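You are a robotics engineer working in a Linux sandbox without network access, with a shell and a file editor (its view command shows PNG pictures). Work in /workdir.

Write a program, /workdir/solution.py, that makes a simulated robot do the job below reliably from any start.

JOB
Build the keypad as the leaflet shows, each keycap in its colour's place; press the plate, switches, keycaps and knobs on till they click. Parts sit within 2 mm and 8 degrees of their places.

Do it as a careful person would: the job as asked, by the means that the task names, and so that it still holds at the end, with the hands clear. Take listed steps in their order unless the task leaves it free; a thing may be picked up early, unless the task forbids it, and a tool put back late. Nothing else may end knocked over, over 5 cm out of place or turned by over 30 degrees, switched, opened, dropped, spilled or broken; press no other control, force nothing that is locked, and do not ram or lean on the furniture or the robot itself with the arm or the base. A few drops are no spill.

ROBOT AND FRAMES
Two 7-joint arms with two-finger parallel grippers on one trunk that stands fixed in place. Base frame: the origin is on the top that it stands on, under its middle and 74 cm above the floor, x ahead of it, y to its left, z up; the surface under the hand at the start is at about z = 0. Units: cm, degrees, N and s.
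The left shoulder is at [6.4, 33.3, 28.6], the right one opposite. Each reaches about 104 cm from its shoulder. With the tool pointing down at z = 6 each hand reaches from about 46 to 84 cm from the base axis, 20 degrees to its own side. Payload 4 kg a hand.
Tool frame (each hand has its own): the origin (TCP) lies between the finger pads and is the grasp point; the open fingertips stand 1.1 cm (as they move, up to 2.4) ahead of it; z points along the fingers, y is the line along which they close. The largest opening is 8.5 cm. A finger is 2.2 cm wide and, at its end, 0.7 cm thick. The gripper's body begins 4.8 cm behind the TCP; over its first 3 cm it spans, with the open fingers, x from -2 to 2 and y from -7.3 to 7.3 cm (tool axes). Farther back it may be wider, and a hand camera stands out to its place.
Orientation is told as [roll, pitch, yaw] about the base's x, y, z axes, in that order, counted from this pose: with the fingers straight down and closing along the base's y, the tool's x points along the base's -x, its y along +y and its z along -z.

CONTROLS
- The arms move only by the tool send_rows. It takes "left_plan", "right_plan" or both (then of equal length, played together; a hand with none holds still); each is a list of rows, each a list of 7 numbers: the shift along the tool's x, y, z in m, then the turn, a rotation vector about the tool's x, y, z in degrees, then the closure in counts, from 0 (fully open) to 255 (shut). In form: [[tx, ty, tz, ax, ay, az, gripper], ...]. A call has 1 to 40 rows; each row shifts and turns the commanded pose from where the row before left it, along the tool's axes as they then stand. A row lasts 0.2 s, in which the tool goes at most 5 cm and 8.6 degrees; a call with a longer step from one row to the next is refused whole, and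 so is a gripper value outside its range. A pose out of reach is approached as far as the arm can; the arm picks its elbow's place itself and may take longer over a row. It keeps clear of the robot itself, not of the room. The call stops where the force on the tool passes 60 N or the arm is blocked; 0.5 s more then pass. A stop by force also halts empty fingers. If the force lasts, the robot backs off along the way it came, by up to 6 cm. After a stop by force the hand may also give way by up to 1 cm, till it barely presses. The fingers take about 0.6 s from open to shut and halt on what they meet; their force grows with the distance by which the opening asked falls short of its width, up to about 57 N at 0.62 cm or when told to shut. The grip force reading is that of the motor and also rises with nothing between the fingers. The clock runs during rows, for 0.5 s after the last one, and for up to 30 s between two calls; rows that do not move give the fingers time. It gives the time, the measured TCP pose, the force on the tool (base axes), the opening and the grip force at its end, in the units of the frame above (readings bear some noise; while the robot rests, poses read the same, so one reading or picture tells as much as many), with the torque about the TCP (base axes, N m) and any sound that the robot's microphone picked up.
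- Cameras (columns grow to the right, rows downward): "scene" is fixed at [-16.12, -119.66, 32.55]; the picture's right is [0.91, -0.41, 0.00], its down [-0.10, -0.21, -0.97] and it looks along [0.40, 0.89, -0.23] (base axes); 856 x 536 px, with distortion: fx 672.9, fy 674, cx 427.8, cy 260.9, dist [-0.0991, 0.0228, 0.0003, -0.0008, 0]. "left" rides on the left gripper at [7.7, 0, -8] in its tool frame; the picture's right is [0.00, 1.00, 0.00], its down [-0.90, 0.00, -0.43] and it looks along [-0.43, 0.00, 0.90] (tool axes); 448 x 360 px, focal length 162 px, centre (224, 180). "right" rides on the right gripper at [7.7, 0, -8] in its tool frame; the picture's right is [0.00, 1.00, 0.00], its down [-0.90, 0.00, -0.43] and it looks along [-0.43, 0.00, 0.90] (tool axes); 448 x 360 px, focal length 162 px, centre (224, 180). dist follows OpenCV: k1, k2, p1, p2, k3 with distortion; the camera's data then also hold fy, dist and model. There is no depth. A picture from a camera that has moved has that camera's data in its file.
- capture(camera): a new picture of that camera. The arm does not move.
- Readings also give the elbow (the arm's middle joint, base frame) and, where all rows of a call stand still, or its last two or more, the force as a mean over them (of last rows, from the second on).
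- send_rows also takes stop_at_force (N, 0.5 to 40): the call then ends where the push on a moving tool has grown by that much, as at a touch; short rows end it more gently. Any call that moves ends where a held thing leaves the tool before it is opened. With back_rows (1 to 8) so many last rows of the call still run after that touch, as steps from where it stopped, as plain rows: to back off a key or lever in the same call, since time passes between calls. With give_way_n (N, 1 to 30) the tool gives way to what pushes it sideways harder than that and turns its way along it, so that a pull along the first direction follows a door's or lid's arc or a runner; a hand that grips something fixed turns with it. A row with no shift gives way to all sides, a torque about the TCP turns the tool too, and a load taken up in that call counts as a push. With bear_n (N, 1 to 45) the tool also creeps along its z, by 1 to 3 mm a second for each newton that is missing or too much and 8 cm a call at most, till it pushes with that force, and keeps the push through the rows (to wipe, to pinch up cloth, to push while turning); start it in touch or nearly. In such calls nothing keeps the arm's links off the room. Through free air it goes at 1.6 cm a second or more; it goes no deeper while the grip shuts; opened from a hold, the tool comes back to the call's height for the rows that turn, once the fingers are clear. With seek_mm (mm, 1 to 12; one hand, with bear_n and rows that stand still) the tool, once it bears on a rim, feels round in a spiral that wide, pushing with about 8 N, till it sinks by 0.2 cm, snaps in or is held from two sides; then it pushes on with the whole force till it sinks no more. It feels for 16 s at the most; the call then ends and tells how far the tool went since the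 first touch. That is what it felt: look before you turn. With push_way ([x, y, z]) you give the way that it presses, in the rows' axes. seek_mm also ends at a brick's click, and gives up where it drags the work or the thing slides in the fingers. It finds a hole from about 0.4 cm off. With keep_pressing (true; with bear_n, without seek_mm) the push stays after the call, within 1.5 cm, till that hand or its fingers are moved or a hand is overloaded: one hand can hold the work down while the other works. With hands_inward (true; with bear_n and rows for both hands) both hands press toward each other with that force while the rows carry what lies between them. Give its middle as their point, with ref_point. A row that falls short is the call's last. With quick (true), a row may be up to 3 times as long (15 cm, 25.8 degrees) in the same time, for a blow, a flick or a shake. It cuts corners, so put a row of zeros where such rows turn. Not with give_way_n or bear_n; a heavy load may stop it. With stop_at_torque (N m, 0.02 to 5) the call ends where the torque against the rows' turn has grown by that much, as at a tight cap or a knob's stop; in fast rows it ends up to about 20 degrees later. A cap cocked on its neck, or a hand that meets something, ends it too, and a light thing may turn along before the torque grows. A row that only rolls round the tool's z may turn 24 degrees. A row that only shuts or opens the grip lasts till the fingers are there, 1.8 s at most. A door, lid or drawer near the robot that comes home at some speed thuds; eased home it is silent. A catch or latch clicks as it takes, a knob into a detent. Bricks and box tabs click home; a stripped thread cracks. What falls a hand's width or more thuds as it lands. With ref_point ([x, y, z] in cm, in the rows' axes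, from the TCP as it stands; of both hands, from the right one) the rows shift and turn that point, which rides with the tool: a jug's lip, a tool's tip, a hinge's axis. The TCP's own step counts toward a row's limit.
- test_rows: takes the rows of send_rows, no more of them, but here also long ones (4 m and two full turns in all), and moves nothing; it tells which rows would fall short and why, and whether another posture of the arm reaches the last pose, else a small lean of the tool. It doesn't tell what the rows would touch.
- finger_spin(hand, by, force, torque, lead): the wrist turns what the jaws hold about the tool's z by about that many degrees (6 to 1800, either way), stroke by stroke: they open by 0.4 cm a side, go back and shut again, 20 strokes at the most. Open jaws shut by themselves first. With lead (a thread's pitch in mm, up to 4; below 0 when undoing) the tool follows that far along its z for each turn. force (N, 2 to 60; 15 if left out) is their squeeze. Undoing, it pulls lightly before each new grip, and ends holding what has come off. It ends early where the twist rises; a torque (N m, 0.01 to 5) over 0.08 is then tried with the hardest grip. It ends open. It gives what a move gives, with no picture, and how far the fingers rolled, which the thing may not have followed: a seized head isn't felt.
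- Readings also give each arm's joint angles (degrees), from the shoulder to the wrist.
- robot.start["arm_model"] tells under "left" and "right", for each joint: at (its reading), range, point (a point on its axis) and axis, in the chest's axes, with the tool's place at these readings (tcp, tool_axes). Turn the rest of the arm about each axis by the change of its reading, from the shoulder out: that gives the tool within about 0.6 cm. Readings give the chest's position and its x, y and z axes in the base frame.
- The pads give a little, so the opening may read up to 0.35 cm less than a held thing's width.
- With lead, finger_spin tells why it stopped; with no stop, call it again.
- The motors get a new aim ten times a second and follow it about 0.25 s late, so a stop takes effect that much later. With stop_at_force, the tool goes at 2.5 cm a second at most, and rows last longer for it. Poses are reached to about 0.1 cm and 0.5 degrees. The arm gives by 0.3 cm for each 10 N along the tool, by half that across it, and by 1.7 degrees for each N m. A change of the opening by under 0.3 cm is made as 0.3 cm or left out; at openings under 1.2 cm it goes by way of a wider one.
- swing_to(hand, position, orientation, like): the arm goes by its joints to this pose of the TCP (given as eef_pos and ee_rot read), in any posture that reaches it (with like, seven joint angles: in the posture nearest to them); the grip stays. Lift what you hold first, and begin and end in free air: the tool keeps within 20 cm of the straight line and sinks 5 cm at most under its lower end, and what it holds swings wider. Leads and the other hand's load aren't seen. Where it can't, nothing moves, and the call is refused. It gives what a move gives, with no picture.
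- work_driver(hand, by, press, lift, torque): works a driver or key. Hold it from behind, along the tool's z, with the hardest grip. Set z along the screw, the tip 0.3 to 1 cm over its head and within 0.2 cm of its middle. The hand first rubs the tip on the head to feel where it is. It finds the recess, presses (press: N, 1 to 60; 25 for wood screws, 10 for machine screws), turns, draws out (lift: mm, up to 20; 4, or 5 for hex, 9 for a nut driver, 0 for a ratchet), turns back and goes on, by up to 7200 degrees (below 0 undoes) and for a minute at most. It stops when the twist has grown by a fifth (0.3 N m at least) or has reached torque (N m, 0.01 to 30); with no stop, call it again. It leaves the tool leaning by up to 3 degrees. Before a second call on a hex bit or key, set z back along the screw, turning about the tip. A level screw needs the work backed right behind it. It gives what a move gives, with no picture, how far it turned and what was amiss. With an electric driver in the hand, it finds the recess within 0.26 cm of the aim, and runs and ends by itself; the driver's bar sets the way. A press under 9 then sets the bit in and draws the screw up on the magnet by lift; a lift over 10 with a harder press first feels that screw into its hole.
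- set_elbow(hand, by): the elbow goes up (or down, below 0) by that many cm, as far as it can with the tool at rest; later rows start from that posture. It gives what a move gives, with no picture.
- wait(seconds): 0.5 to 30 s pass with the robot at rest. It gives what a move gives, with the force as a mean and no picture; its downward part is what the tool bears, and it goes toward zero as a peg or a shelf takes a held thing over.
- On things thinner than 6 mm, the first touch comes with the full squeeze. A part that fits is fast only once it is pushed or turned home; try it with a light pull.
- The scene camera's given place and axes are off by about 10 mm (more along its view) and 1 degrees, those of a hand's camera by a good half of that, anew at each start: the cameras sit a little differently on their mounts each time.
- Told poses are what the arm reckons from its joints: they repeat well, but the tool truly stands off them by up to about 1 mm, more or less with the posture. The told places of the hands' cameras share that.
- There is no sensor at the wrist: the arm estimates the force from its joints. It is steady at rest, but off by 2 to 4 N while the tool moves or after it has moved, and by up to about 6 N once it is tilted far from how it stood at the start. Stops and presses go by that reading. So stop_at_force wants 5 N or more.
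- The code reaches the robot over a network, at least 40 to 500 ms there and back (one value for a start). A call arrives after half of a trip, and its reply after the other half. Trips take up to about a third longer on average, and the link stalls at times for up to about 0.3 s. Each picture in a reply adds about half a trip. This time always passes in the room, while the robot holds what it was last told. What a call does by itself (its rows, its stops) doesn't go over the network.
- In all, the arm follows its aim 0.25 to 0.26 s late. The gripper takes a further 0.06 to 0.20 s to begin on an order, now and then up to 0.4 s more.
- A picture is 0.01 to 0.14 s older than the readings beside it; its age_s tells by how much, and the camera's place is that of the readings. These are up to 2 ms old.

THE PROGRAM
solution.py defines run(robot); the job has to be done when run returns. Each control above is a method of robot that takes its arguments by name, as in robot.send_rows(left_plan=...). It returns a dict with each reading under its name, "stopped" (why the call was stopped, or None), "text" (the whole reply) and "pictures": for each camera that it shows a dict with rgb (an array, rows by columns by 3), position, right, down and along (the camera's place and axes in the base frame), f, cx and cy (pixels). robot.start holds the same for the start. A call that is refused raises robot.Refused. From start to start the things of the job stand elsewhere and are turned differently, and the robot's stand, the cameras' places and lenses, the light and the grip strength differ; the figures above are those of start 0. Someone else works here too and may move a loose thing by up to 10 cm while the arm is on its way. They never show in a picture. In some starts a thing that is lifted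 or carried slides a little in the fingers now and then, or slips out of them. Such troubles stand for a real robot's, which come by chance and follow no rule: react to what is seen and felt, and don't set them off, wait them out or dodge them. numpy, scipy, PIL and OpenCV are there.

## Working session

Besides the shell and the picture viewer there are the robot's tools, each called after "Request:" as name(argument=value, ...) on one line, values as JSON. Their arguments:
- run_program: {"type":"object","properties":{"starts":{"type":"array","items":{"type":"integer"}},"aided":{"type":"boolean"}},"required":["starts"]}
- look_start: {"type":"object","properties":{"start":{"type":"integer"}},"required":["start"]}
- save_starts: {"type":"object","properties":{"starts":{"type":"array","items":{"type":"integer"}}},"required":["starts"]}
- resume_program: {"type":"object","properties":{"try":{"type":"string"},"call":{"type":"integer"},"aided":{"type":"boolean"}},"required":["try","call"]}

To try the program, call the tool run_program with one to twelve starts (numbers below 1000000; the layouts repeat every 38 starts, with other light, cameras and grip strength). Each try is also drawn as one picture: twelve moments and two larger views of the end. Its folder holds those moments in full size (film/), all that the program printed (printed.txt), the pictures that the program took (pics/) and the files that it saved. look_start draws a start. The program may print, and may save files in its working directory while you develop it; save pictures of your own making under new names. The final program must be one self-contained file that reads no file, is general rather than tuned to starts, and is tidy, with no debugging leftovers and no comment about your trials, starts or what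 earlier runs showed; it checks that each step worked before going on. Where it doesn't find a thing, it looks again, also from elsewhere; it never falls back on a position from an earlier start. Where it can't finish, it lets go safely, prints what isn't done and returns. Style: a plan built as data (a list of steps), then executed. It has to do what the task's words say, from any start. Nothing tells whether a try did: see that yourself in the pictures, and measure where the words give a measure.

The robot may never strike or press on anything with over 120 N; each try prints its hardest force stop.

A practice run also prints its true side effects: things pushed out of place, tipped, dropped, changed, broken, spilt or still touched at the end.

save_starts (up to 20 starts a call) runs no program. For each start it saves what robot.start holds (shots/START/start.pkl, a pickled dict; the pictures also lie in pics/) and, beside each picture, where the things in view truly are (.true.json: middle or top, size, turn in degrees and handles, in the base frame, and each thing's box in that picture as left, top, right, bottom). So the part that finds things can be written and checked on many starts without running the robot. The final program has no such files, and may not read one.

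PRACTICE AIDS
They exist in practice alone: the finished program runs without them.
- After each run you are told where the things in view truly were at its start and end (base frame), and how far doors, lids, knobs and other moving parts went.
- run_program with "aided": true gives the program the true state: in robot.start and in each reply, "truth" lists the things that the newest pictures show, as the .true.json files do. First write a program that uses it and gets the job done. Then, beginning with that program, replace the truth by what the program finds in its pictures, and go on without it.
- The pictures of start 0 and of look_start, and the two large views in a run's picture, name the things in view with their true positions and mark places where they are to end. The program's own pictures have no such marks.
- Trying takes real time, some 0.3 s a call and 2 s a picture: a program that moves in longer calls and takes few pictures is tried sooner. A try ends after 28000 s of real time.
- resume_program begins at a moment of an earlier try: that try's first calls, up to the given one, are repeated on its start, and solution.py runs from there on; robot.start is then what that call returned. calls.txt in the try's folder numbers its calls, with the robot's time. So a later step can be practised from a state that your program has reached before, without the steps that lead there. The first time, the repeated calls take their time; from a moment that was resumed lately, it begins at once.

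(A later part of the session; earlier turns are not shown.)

Request:
run_program(starts=[7], aided=true)

```text
start 7: the program ran to its end; ended at 114 s after 56 calls; force stops 0; side effects: none; picture: runs/025_start7/film.png
truly, at the start (base frame, cm): keypad circuit board middle [31.3, -30.4, 3.5], turned -90.0 degrees; switch plate middle [31.3, -55.6, 2.5], turned -90.0 degrees; key switch middle [34.0, -9.4, 0.9], turned -18.0 degrees; key switch middle [25.9, -26.0, 1.9], turned 53.0 degrees; key switch middle [16.8, -44.5, 1.9], turned 77.0 degrees; key switch middle [28.1, -15.5, 1.9], turned -141.0 degrees; key switch middle [27.2, -11.7, 1.9], turned -149.0 degrees; key switch middle [12.1, -49.0, 0.7], turned 60.0 degrees; square keycap middle [28.7, -74.7, 1.6], turned 41.0 degrees; square keycap middle [27.6, -60.3, 1.6], turned 147.0 degrees; square keycap middle [32.8, -72.8, 1.6], turned -29.0 degrees; square keycap middle [28.5, -69.2, 1.6], turned -96.0 degrees; square keycap middle [24.0, -73.4, 1.6], turned 160.0 degrees; square keycap middle [18.4, -71.2, 1.6], turned 28.0 degrees; encoder knob middle [20.2, -13.5, 1.9], turned 84.0 degrees; encoder knob middle [36.1, -66.9, 0.9], turned 18.0 degrees
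truly, at the end (base frame, cm): keypad circuit board middle [31.3, -30.4, 3.5], turned -90.0 degrees; switch plate middle [31.3, -55.6, 2.5], turned -90.0 degrees; key switch middle [34.0, -9.4, 0.9], turned -18.0 degrees; key switch middle [25.9, -26.0, 1.9], turned 53.0 degrees; key switch middle [16.8, -44.5, 1.9], turned 77.0 degrees; key switch middle [28.1, -15.5, 1.9], turned -141.0 degrees; key switch middle [27.2, -11.7, 1.9], turned -149.0 degrees; key switch middle [12.1, -49.0, 0.7], turned 60.0 degrees; square keycap middle [28.7, -74.7, 1.6], turned 41.0 degrees; square keycap middle [27.6, -60.3, 1.6], turned 147.0 degrees; square keycap middle [32.8, -72.8, 1.6], turned -29.0 degrees; square keycap middle [28.5, -69.2, 1.6], turned -97.0 degrees; square keycap middle [22.4, -68.5, 1.6], turned 144.0 degrees; square keycap middle [18.4, -71.2, 1.6], turned 27.0 degrees; encoder knob middle [20.2, -13.5, 1.9], turned 84.0 degrees; encoder knob middle [36.1, -66.9, 0.9], turned 18.0 degrees
2.55 2.3951347157112792
top 7.4848652842887216
0 0.25 True [ 26.01 -78.37   9.46] [-0.3  2.5 -1.2] 2.62
0 0.6 True [ 26.01 -78.18   9.28] [0.5 2.2 0.2] 2.58
0 1 False [ 26.03 -79.79   8.49] [0.  2.9 2.2] 2.81
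0 1.5 False [ 26.02 -79.95   8.07] [-0.9 -5.1  8. ] 2.96
0 2 True [ 26.   -78.29   7.78] [-0.3  3.8  5.1] 2.81
0 3 True [ 26.14 -76.91   7.26] [-1.2  2.   0.1] 2.51
0 4 True [ 25.99 -76.57   5.95] [-0.6  0.  -0.9] 2.55
top 7.494865284288721
90 0.25 True [ 26.   -78.43   9.64] [-0.1  1.2 -0.5] 2.55
90 0.6 True [ 26.01 -78.43   9.3 ] [-0.4  0.3 -0.6] 2.55
90 1 True [ 25.98 -78.43   8.87] [-0.6  0.3  0.2] 2.55
90 1.5 True [ 26.06 -78.4    8.33] [0.3 0.8 0.1] 2.55
90 2 True [ 25.96 -78.41   7.92] [ 0.1 -0.1  0. ] 2.55
90 3 True [ 26.06 -78.43   6.83] [-0.5 -0.2 -0.1] 2.55
90 4 True [ 26.   -78.29   5.94] [-0.1  0.2 -0.8] 2.55
```

```bash
cd /workdir && ls && wc -l src/* && cat mk.sh
```

```text
__pycache__
crops.py
d2.py
dev.py
e1.py
e2.py
e3.py
ed.py
kin0.py
lg
mk.sh
mkcal.py
pics
py
runs
shots
solution.py
src
start0
t1.py
t10.py
t11.py
t12.py
t13.py
t14.py
t15.py
t16.py
t17.py
t18.py
t19.py
t2.py
t20.py
t21.py
t22.py
t23.py
t24.py
t25.py
t26.py
t3.py
t30.py
t31.py
t32.py
t33.py
t34.py
t35.py
t36.py
t37.py
t38.py
t39.py
t4.py
t40.py
t41.py
t42.py
t5.py
t6.py
t7.py
t8.py
t9.py
tab.py
tab2.py
tipview.py
tmp
v1.py
v2.py
v3.py
    23 src/00_head.py
   141 src/10_geom.py
   418 src/20_arm.py
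   296 src/30_edges.py
   261 src/40_parts.py
   380 src/50_bench.py
   267 src/60_grasps.py
   512 src/70_job.py
    25 src/x1.py
    15 src/x2.py
    32 src/x3.py
    35 src/x4.py
    12 src/x5.py
    34 src/x6.py
    35 src/x7.py
    14 src/x8.py
    57 src/x_base.py
    54 src/x_env.py
    26 src/y1.py
    41 src/y_lab.py
    99 src/z_debug.py
  2777 total
#!/bin/bash
# ./mk.sh = final program; ./mk.sh d = with the development log
cd /workdir; cat src/[0-9][0-9]_*.py > solution.py
[ "$1" = d ] && cat src/z_debug.py >> solution.py
python3 -m py_compile solution.py
```

```bash
cd /workdir && cat src/00_head.py src/10_geom.py src/20_arm.py
```

```text
"""Builds the keypad of the leaflet with two arms and their hand cameras.

Lengths are in cm, angles in degrees, poses are 4 x 4 matrices in the base frame.
"""
import contextlib
import functools
import itertools
from dataclasses import dataclass, field

import cv2
import numpy as np
from scipy import ndimage
from scipy.spatial.transform import Rotation


class Trouble(Exception):
    """A step can't be done the way it was begun."""


class Refusal(Trouble):
    """A move can't be made; nothing has moved."""


# ---------------------------------------------------------------- geometry

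X, Y, Z = np.eye(3)
DOWN = np.diag([-1.0, 1.0, -1.0])       # the tool's axes with the fingers straight down


def unit(v):
    v = np.asarray(v, float)
    return v / np.linalg.norm(v, axis=-1, keepdims=True)


def spin(vector):
    """The rotation matrix of a rotation vector in radians."""
    return cv2.Rodrigues(np.asarray(vector, float).reshape(3, 1))[0]


def turn(axis, degrees):
    return spin(unit(axis) * np.radians(degrees))


def rotvec(R):
    return Rotation.from_matrix(R).as_rotvec()


def degrees_of(cosine):
    return np.degrees(np.arccos(np.clip(cosine, -1, 1)))


def angle(a, b):
    return degrees_of(unit(a) @ unit(b))


def pose(position=(0, 0, 0), R=np.eye(3)):
    T = np.eye(4)
    T[:3, :3], T[:3, 3] = R, position
    return T


def inverse(T):
    return pose(-T[:3, :3].T @ T[:3, 3], T[:3, :3].T)


def apply(T, points):
    return np.asarray(points, float) @ T[:3, :3].T + T[:3, 3]


def shifted(T, by):
    return pose(T[:3, 3] + by, T[:3, :3])


def nudged(T, step):
    """T shifted by step[:3] and turned about its origin by step[3:] (radians), in the outer frame."""
    return pose(T[:3, 3] + step[:3], spin(step[3:]) @ T[:3, :3])


def difference(A, B):
    """The step that nudges B into A."""
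    return np.r_[A[:3, 3] - B[:3, 3], rotvec(A[:3, :3] @ B[:3, :3].T)]


def apart(A, B):
    """Distance and angle between two poses."""
    step = difference(A, B)
    return np.linalg.norm(step[:3]), np.degrees(np.linalg.norm(step[3:]))


def heading(v):
    return np.degrees(np.arctan2(v[1], v[0]))


def corners(low, high):
    return np.array(list(itertools.product(*zip(low, high))), float)


class Box:
    """An obstacle between two corners that are given in a frame; a radius rounds its upright edges."""

    def __init__(self, frame, low, high, radius=0.0):
        self.pose, self.half = frame @ pose(np.add(low, high) / 2), np.abs(np.subtract(high, low)) / 2
        self.radius, self.corners = radius, apply(frame, corners(low, high))

    def distance(self, points):
        d = np.abs((points - self.pose[:3, 3]) @ self.pose[:3, :3]) - self.half
        a, b, up = d[:, 0] + self.radius, d[:, 1] + self.radius, d[:, 2]
        side = np.hypot(np.maximum(a, 0), np.maximum(b, 0)) + np.minimum(np.maximum(a, b), 0) - self.radius
        return np.hypot(np.maximum(side, 0), np.maximum(up, 0)) + np.minimum(np.maximum(side, up), 0)

    def entry(self, eye, rays):
        """How far along each ray from eye the box begins; infinite where the ray misses it."""
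        eye, rays = (eye - self.pose[:3, 3]) @ self.pose[:3, :3], rays @ self.pose[:3, :3] + 1e-9
        ends = np.stack([(-self.half - eye) / rays, (self.half - eye) / rays])
        enter, leave = ends.min(0).max(-1), ends.max(0).min(-1)
        return np.where((enter < leave) & (leave > 0), enter, np.inf)


def rod(a, b, radius):
    along = unit(b - a)
    side = unit(np.cross(along, X if abs(along[0]) < 0.9 else Y))
    frame = pose(a, np.c_[side, np.cross(along, side), along])
    return Box(frame, (-radius, -radius, -radius / 2), (radius, radius, np.linalg.norm(b - a) + radius / 2), radius)


def skin(low, high, spacing):
    """Points on the faces of a box."""
    ticks = [np.linspace(a, b, int(np.ceil((b - a) / spacing)) + 1) for a, b in zip(low, high)]
    points = np.stack(np.meshgrid(*ticks), -1).reshape(-1, 3)
    return points[(np.isclose(points, low) | np.isclose(points, high)).any(1)]


class Room:
    """A set of obstacles."""

    def __init__(self, things):
        self.things = list(things)
        self.low = np.array([thing.corners.min(0) for thing in self.things]).reshape(-1, 3)
        self.high = np.array([thing.corners.max(0) for thing in self.things]).reshape(-1, 3)

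    def distance(self, points, far=2.0):
        """How far each point lies from the nearest obstacle, up to far."""
        flat = points.reshape(-1, 3)
        gaps = np.full(len(flat), far)
        if len(flat):
            near = (flat.min(0) - self.high < far).all(1) & (self.low - flat.max(0) < far).all(1)
            for i in np.flatnonzero(near):
                gaps = np.minimum(gaps, self.things[i].distance(flat))
        return gaps.reshape(points.shape[:-1])

    def gap(self, points, far=2.0):
        return self.distance(points, far).min(initial=far)

    def hides(self, eye, points, slack):
        """Which points lie more than slack behind an obstacle, as seen from eye."""
        hidden = np.zeros(len(points), bool)
        if len(points):
            ends = np.vstack([points, eye])
            rays, lengths = unit(points - eye), np.linalg.norm(points - eye, axis=1)
            for i in np.flatnonzero((ends.min(0) < self.high).all(1) & (self.low < ends.max(0)).all(1)):
                hidden |= self.things[i].entry(eye, rays) < lengths - slack
        return hidden


# ---------------------------------------------------------------- the arms

def tip_reach(opening):
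    """How far the fingertips stand ahead of the TCP: the fingers swing on 5.7 cm links."""
    return 2.45 - 5.715 + np.sqrt(5.715 ** 2 - (opening / 2 - 0.485) ** 2)


def mirrored(points):
    return np.vstack([points, points * (1, -1, 1)])


@functools.lru_cache(None)
def finger_points(opening):
    """Points on both finger pads, in the tool frame."""
    tip, inner = tip_reach(opening), opening / 2
    return mirrored(skin((-1.1, inner, tip - 3.2), (1.1, inner + 0.75, tip), 0.4))


@functools.lru_cache(None)
def palm_points(opening):
    """Points on the gripper behind the pads, its fittings and the hand's camera, in the tool frame."""
    tip, inner = tip_reach(opening), opening / 2
    pivot, joint = np.array([0, 3.06, -8.3]), np.array([0, inner + 2.52, tip - 5.1])
    knuckle = pivot + 3.18 * turn(X, -56.2) @ unit(joint - pivot)
    bars = [np.linspace(a, b, 7)[:, None] + skin((-1.4, -0.45, -0.45), (1.4, 0.45, 0.45), 1.4)
            for a, b in ((pivot, knuckle), (knuckle, joint), (joint, np.array([0, inner + 0.7, tip - 3.3])))]
    links = np.vstack([*np.vstack(bars), skin((-2.0, inner, -8.0), (2.0, inner + 1.4, tip - 3.8), 1.0)])
    return np.vstack([mirrored(links), skin((-3.8, -4.2, -14.2), (3.8, 4.2, -8.0), 2.1),
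                      skin((-5.5, -2.0, -11.0), (-3.8, 2.0, -8.0), 1.4),
                      skin((3.8, -5.0, -17.0), (7.6, 5.0, -14.2), 1.7),
                      skin((6.6, -1.4, -10.6), (9.8, 1.4, -7.3), 1.1)])


def facing(yaw, lean=0.0, side=0.0):
    """The tool's axes with its camera toward the heading yaw, and the wrist leaning away from the camera."""
    return turn(Z, yaw + 180) @ turn(Y, lean) @ turn(X, side) @ DOWN


NOTHING = np.empty((0, 3))
EYE = np.array([7.7, 0.0, -8.0])        # the hand's camera in the tool frame
SIGHTS = np.array([turn(Y, -ahead) @ turn(X, aside) @ Z for ahead, aside in (    # clear of the open fingers
    (48, 0), (28, 0), (10, 0), (-8, 0), (-6, 32), (-6, -32), (16, 30), (16, -30))])
STANCES = np.array([facing(yaw, lean, side) for yaw in range(0, 360, 15)
                    for lean in (-25, -12, 0, 12, 25) for side in (-15, 0, 15)])


class Chain:
    """The kinematics of one arm; joint angles are in radians."""

    MARGIN = np.radians([8, 8, 8, 2.0, 20, 8, 10])
    SPAN = (25.3, 72.6)         # how near to and how far from the shoulder the wrist works

    def __init__(self, model, chest):
        self.at = np.radians(model["at"])
        self.low, self.high = np.radians(model["range"]).T
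        self.limits = self.low + self.MARGIN, self.high - self.MARGIN
        self.points = np.array(model["point"]) + chest
        self.axes = unit(model["axis"])
        self.tool = pose(np.array(model["tcp"]) + chest,
                         Rotation.from_matrix(np.array(model["tool_axes"]).T).as_matrix())
        self.shoulder = np.r_[self.points[0, :2], self.points[1, 2]]
        self.upper = np.linalg.norm(self.points[3] - self.points[1])
        self.fore = np.linalg.norm(self.points[5] - self.points[3])
        self.hand = np.linalg.norm(self.tool[:3, 3] - self.points[5])
        _, _, axes = self.forward(np.zeros(7))
        self.sense = np.sign(axes.sum(1))       # each joint's way round, with the arm upright

    def forward(self, q):
        """The tool's pose, and a point and the direction of each joint's axis."""
        R, t = np.eye(3), np.zeros(3)
        points, axes = np.empty((7, 3)), np.empty((7, 3))
        for i, (point, axis) in enumerate(zip(self.points, self.axes)):
            points[i], axes[i] = R @ point + t, R @ axis
            R = R @ spin(axis * (q[i] - self.at[i]))
            t = points[i] - R @ point
        return pose(t, R) @ self.tool, points, axes

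    def step(self, q, T, free=np.ones(7)):
        """The smallest change of the free joints toward a pose, and the error before it."""
        now, points, axes = self.forward(q)
        J = np.vstack([np.cross(axes, now[:3, 3] - points).T / 100, axes.T]) * free
        error = difference(T, now) * (0.01, 0.01, 0.01, 1, 1, 1)
        return q + J.T @ np.linalg.solve(J @ J.T + 1e-6 * np.eye(6), error), np.linalg.norm(error)

    def comfortable(self, q):
        """Clear of the joints' ends, and of a straight elbow or wrist."""
        inside = np.all(q > self.limits[0]) and np.all(q < self.limits[1])
        return inside and q[3] > np.radians(16) and q[5] > np.radians(11)

    def solve(self, T):
        """A comfortable posture for a pose, or None. Where the hand's roll runs out, the elbow swings aside."""
        q = self.posture(T, 0)
        if q is not None and abs(q[6]) > self.limits[1][6]:
            others = [self.posture(T, swivel) for swivel in (16, -16)]
            q = min(others, key=lambda q: np.inf if q is None else abs(q[6]))
        return q if q is not None and self.comfortable(q) else None

    def posture(self, T, swivel):
        """The elbow-up posture for a pose, with the upper arm rolled by swivel, or None."""
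        reach = T[:3, 3] - self.hand * T[:3, 2] - self.shoulder
        span = np.linalg.norm(reach)
        bend = (span ** 2 - self.upper ** 2 - self.fore ** 2) / (2 * self.upper * self.fore)
        if not np.cos(self.high[3]) < bend < 0.98:
            return None
        bend, roll = np.arccos(bend), np.radians(swivel)
        out, side = self.fore * np.sin(bend) * np.array([np.cos(roll), np.sin(roll)])
        level = np.linalg.norm(reach[:2])
        if abs(side) >= level:
            return None
        pan = np.arctan2(reach[1], reach[0]) - np.arcsin(side / level)
        lift = (np.arctan2(np.sqrt(level ** 2 - side ** 2), reach[2])
                - np.arctan2(out, self.upper + self.fore * np.cos(bend)))
        W = (spin(Z * pan) @ spin(Y * lift) @ spin(Z * roll) @ spin(Y * bend)).T @ T[:3, :3] @ turn(Z, 180)
        q = self.sense * [pan, lift, roll, bend, np.arctan2(W[1, 2], W[0, 2]),
                          np.arccos(np.clip(W[2, 2], -1, 1)), np.arctan2(W[2, 1], -W[2, 0])]
        for _ in range(8):
            q, error = self.step(q, T, np.array([1, 1, 0, 1, 1, 1, 1]))
            if error < 2e-4:
                return q
        return None

    def span(self, T):
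        return np.linalg.norm(T[:3, 3] - self.hand * T[:3, 2] - self.shoulder)

    def within(self, T):
        """T, drawn in or out where it would take the wrist out of its reach."""
        reach = T[:3, 3] - self.hand * T[:3, 2] - self.shoulder
        level = np.sqrt(max(np.clip(np.linalg.norm(reach), *self.SPAN) ** 2 - reach[2] ** 2, 1.0))
        return shifted(T, unit(reach * (1, 1, 0)) * (level - np.linalg.norm(reach[:2])))

    def raised(self, T, height):
        return T if T[2, 3] >= height else self.within(shifted(T, Z * (height - T[2, 3])))

    def follow(self, q, poses):
        """The postures in which the arm runs through poses, or None where it can't."""
        postures = []
        for T in poses:
            for _ in range(3):
                q, error = self.step(q, T)
            if error > 1e-3 or np.any(q < self.low + 0.01) or np.any(q > self.high - 0.01):
                return None
            postures.append(q)
        return postures

    def approach(self, *poses):
        """A posture in the first of poses, from which the arm can go on straight through the others if any can."""
        q = self.solve(poses[-1])
        back = [T for A, B in zip(poses[::-1], poses[-2::-1]) for T in between(A, B, 1.0)]
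        way = None if q is None else self.follow(q, back)
        return way[-1] if way else self.solve(poses[0])

    def sweep(self, start, end):
        """The postures on the way by the joints from one to another, and the tool's poses in them."""
        postures = np.linspace(start, end, int(np.abs(end - start).max() / np.radians(2.5)) + 2)
        return postures, [self.forward(q)[0] for q in postures]

    def links(self, q):
        """The shoulder, elbow, wrist and flange."""
        _, points, _ = self.forward(q)
        return self.shoulder, points[3], points[5], points[6]


def between(A, B, step, degrees=7.5):
    """Poses on the straight way from A (left out) to B."""
    distance, turned = apart(A, B)
    count = max(1, int(np.ceil(max(distance / step, turned / degrees))))
    return [nudged(A, difference(B, A) * (i + 1) / count) for i in range(count)]


class Hand:
    """One arm with its gripper and camera."""

    LINK = 5.0          # the radius of the arm's links
    BERTH = 0.8         # how much wider the robot takes its own body to be
    WIDE = 8.5          # the largest opening

    def __init__(self, robot, name, park):
        self.robot, self.name, self.park = robot, name, park
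        self.chain = Chain(robot.start["arm_model"][name], np.array(robot.start["chest position"]))
        self.clicks = 0                 # how many parts it has heard snap home, less those that popped off
        self.read(robot.start)
        self.aim = self.pose            # the commanded pose
        self.counts = 0
        self.load = NOTHING             # points on what it holds, in the tool frame
        self.mount = np.eye(4)          # the camera's true pose in the frame of its told one
        self.calibrated = False
        self.chance = np.random.default_rng(0)

    def read(self, reply):
        def get(key):
            return np.array(reply[f"{self.name}_{key}"], float)
        self.pose = pose(get("eef_pos"), Rotation.from_euler("xyz", get("ee_rot"), True).as_matrix() @ DOWN)
        self.q = np.radians(get("joint angles"))
        self.force, self.opening = get("wrist_force"), float(get("width"))

    def call(self, control, **arguments):
        try:
            reply = control(**arguments)
        except self.robot.Refused as refusal:
            raise Refusal(str(refusal)) from refusal
        sounds = " ".join(line for line in reply["text"].splitlines() if line.startswith("heard"))
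        self.clicks += sounds.count("snap") + sounds.count("click") - sounds.count("pop")
        return reply

    def picture(self):
        return self.call(self.robot.capture, camera=self.name)["pictures"][self.name]

    def body(self, parked=False):
        """The arm as obstacles for the other one."""
        T, q = (self.park, self.chain.solve(self.park)) if parked else (self.pose, self.q)
        joints = self.chain.links(q)
        return [Box(T, (-6.5, -8.3, -17), (11, 8.3, 3.5))] + [
            rod(a, b, self.LINK + self.BERTH) for a, b in zip(joints, joints[1:])]

    def bulk_gap(self, T, q, room, opening):
        """The least gap between the room and the arm without its finger pads."""
        shoulder, elbow, wrist, flange = self.chain.links(q)
        arm = np.vstack([np.linspace(shoulder, elbow, 9)[4:], np.linspace(elbow, wrist, 10),
                         np.linspace(wrist, flange, 7)])
        return min(room.gap(apply(T, palm_points(round(opening, 1)))), room.gap(arm, self.LINK + 2) - self.LINK)

    def gap(self, T, q, room, opening=None):
        """The least gap between the room and the arm with its load."""
        opening = self.opening if opening is None else opening
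        tips = np.vstack([finger_points(round(opening, 1)), self.load])
        return min(room.gap(apply(T, tips)), self.bulk_gap(T, q, room, opening))

    def miss(self, T):
        """How far the fingertips or the load stand from where T would have them."""
        points = np.vstack([Z * tip_reach(self.opening), self.load])
        return np.linalg.norm(apply(self.pose, points) - apply(T, points), axis=1).max()

    def move(self, control, aim, **arguments):
        """Makes a call that takes the commanded pose to aim; tells why it stopped, if it did."""
        reply = self.call(control, **arguments)
        self.read(reply)
        stopped = reply["stopped"] or (f"the {self.name} arm falls short" if "out of reach" in reply["text"] else None)
        self.aim = self.pose if stopped else aim
        if stopped and "left the tool" in stopped:
            raise Trouble("it slips out of the fingers")
        return stopped

    def send(self, poses, **options):
        """Runs one row for each pose; tells why it stopped, if it did."""
        for first in range(0, len(poses), 40):
            some = poses[first:first + 40]
            steps = [inverse(A) @ B for A, B in zip([self.aim] + some, some)]
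            rows = [[*np.r_[T[:3, 3] / 100, np.degrees(rotvec(T[:3, :3]))].tolist(), self.counts] for T in steps]
            stopped = self.move(self.robot.send_rows, some[-1], **{f"{self.name}_plan": rows}, **options)
            if stopped:
                return stopped
        return None

    def land(self, stopped):
        """Ends a move through free air. The arm lands a little at random, so its aim is learnt by halves."""
        if stopped:
            raise Trouble(stopped)
        distance, turned = apart(self.pose, self.aim)
        share = 1.0 if distance > 0.2 or turned > 0.8 else 0.5
        self.aim = nudged(self.aim, share * difference(self.pose, self.aim))

    def run(self, poses):
        self.land(self.send(poses + poses[-1:]))

    def swing(self, q):
        """Goes to a posture by the joints; in halves where that is too much for one call."""
        _, way = self.chain.sweep(self.q, q)
        places = np.array([T[:3, 3] for T in way])
        bow = np.linalg.norm(places - np.linspace(places[0], places[-1], len(way)), axis=1).max()
        if bow < 15 and places[:, 2].min() > places[(0, -1), 2].min() - 3.5:
            orientation = Rotation.from_matrix(way[-1][:3, :3] @ DOWN).as_euler("xyz", True)
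            with contextlib.suppress(Refusal):
                self.land(self.move(self.robot.swing_to, way[-1], hand=self.name, position=places[-1].tolist(),
                                    orientation=orientation.tolist(), like=np.degrees(q).tolist()))
                return
        if np.abs(q - self.q).max() < np.radians(40):
            self.line(way[-1], 3.0)
            return
        half = (self.q + q) / 2
        self.swing(half)
        if np.abs(self.q - half).max() > np.radians(30):
            raise Trouble(f"the {self.name} arm takes another posture")
        self.swing(q)

    def line(self, T, step=2.0):
        self.run(between(self.aim, T, step))

    def reach(self, T, tolerance, step=1.0):
        """Goes straight to T, and lands again until it stands within the tolerance."""
        self.line(T, step)
        for _ in range(4):
            if self.miss(T) < tolerance:
                break
            self.run([shifted(T, 0.3 * Z), T])
        if self.miss(T) > tolerance + 0.2:
            raise Trouble(f"the {self.name} hand falls short of its aim")

    def feel(self, T, force, step):
        """Goes straight toward T until it touches something. Tells whether it did."""
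        return self.send(between(self.aim, T, step) + [T], stop_at_force=force) is not None

    def bear(self, force, **options):
        """Pushes straight down with a force."""
        return self.send([self.aim] * 6, bear_n=force, push_way=(-self.aim[2, :3]).tolist(), **options)

    def ease(self):
        """Ends a push by stages, so as not to pull: it has taken the commanded pose deeper than the tool."""
        for _ in range(5):
            if self.force[2] < 5:
                break
            self.bear(float(min(max(self.force[2] / 3, 2), 20)))
        self.aim = self.pose

    def grip(self, opening):
        counts = int(np.clip(round(255 * (1 - opening / self.WIDE)), 0, 255))
        if counts != self.counts:
            self.counts = counts
            self.send([self.aim])

    def clear(self, postures, way, room, need):
        return all(self.gap(way[i], postures[i], room) >= need for i in self.chance.permutation(len(way)))

    def detour(self, starts, ends, room, need):
        """Postures that lead by the joints from one of starts to one of ends, or None. Two trees grow till they meet."""
        def free(a, b):
            return self.clear(*self.chain.sweep(a, b), room, need)

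        def nearest(tree, q):
            return min(tree, key=lambda branch: np.linalg.norm(branch[-1] - q))

        trees = [[q] for q in starts], [[q] for q in ends]
        for k, scatter in enumerate(np.radians(np.linspace(5, 50, 500))):
            aim = starts[0] + (ends[0] - starts[0]) * self.chance.uniform() + self.chance.normal(0, scatter, 7)
            aim = np.clip(aim * (1, 1, 0.2, 1, 1, 1, 1), *self.chain.limits)
            branch = nearest(trees[k % 2], aim)
            via = branch[-1] + (aim - branch[-1]) * min(1, self.chance.uniform(0.3, 3) / np.abs(aim - branch[-1]).max())
            if free(branch[-1], via):
                trees[k % 2].append(branch + [via])
                out, back = (nearest(tree, via) for tree in trees)
                if free(out[-1], back[-1]):
                    stations = out + back[::-1]
                    for i in range(len(stations) - 2, 0, -1):
                        if free(stations[i - 1], stations[i + 1]):
                            del stations[i]
                    return stations
        return None

    def route(self, room, goal, q_goal, margin=0.5):
        """A way to goal that is clear of the room, or None.

        It goes straight to a pose, on by the joints through some postures, and then straight to goal.
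        """
        spare = self.gap(goal, q_goal, room)
        if spare < -0.3:
            return None
        need = min(margin, self.gap(self.aim, self.q, room) - 0.1, spare - 0.1)
        if np.abs(q_goal - self.q).max() < np.radians(50):
            way = between(self.aim, goal, 1.0, 4.0)
            postures = self.chain.follow(self.q, way)
            if postures and np.abs(postures[-1] - q_goal).max() < 0.25 and self.clear(postures, way, room, need):
                return self.aim, []
        ends = []
        for height in (7.5, 9.0, 12.0, 16.0, 21.0, 27.0):
            top, over = (self.chain.raised(T, height) for T in (self.aim, goal))
            rise, descent = between(self.aim, top, 1.5), between(goal, over, 1.5)
            up, down = self.chain.follow(self.q, rise), self.chain.follow(q_goal, descent)
            if up and down and self.clear(up + down, rise + descent, room, need):
                wanted = min(margin + 0.8, self.gap(top, up[-1], room), self.gap(over, down[-1], room)) - 0.1
                if self.clear(*self.chain.sweep(up[-1], down[-1]), room, wanted):
                    return top, [down[-1]]
                ends.append((top, up[-1], down[-1], wanted))
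        if ends:
            wanted = max(end[3] for end in ends) - 0.1
            tops, ups, downs, _ = zip(*(end for end in ends if end[3] > wanted))
            stations = self.detour(ups, downs, room, wanted)
            if stations:
                return next(top for top, up in zip(tops, ups) if up is stations[0]), stations[1:]
        return None

    def travel(self, room, goal, *onward):
        """Goes to goal, into a posture from which it can go on straight through the onward poses."""
        q_goal = self.chain.approach(goal, *onward)
        route = None if q_goal is None else self.route(room, goal, q_goal)
        if route is None:
            raise Refusal(f"the {self.name} hand finds no free way")
        top, stations = route
        if self.miss(top) > 0.3:
            self.line(top, 3.0)
        for q in stations:
            self.swing(q)
        if self.miss(goal) > 0.3 or apart(self.pose, goal)[1] > 1:
            self.line(goal, 3.0)

    def viewpoints(self, target, distance, cost, room, blinds):
        """Rated poses clear of the room from which the camera sees target past the blinds, the best first.

        cost(ways, stances) rates the unit vectors from target to the camera, and the tool's axes.
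        """
        stances = np.repeat(STANCES, len(SIGHTS), 0)
        ways = -np.einsum("nij,nj->ni", stances, np.tile(SIGHTS, (len(STANCES), 1)))
        turned = degrees_of((np.einsum("nij,ij->n", stances, self.aim[:3, :3]) - 1) / 2)
        ranges = np.array([1.0, 1.12, 1.25, 1.45, 1.7])[:, None]
        rating = cost(ways, stances) + 0.2 * turned + 0.35 * degrees_of(-stances[:, 2, 2]) + 40 * ranges
        eyes = target + distance * ranges[..., None] * ways
        spans = np.linalg.norm(eyes - stances @ (EYE + self.chain.hand * Z) - self.chain.shoulder, axis=-1)
        rating[(spans < self.chain.SPAN[0]) | (spans > self.chain.SPAN[1])] = np.inf
        order = np.argsort(rating, None)[:np.isfinite(rating).sum()]
        for first in range(0, min(len(order), 6000), 300):
            k, i = np.unravel_index(order[first:first + 300], rating.shape)
            places = eyes[k, i] - stances[i] @ EYE
            axis = places[:, None] - np.array([-1, 6, 12, 22, 31])[:, None] * stances[i, None, :, 2]
            free = (room.distance(axis, 6) > (1.5, 3.5, 4.5, 5.5, 5.5)).all(1)
            sight = target + np.linspace(0.15, 1, 12)[:, None] * (eyes[k, i] - target)[:, None]
            for n in np.flatnonzero(free & (blinds.distance(sight) > 0.6).all(1)):
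                T = pose(places[n], stances[i[n]])
                q = self.chain.solve(T)
                if q is not None and min(self.gap(T, q, room, opening) for opening in (self.WIDE, 2.0)) > 0.6:
                    yield rating[k[n], i[n]], T
```

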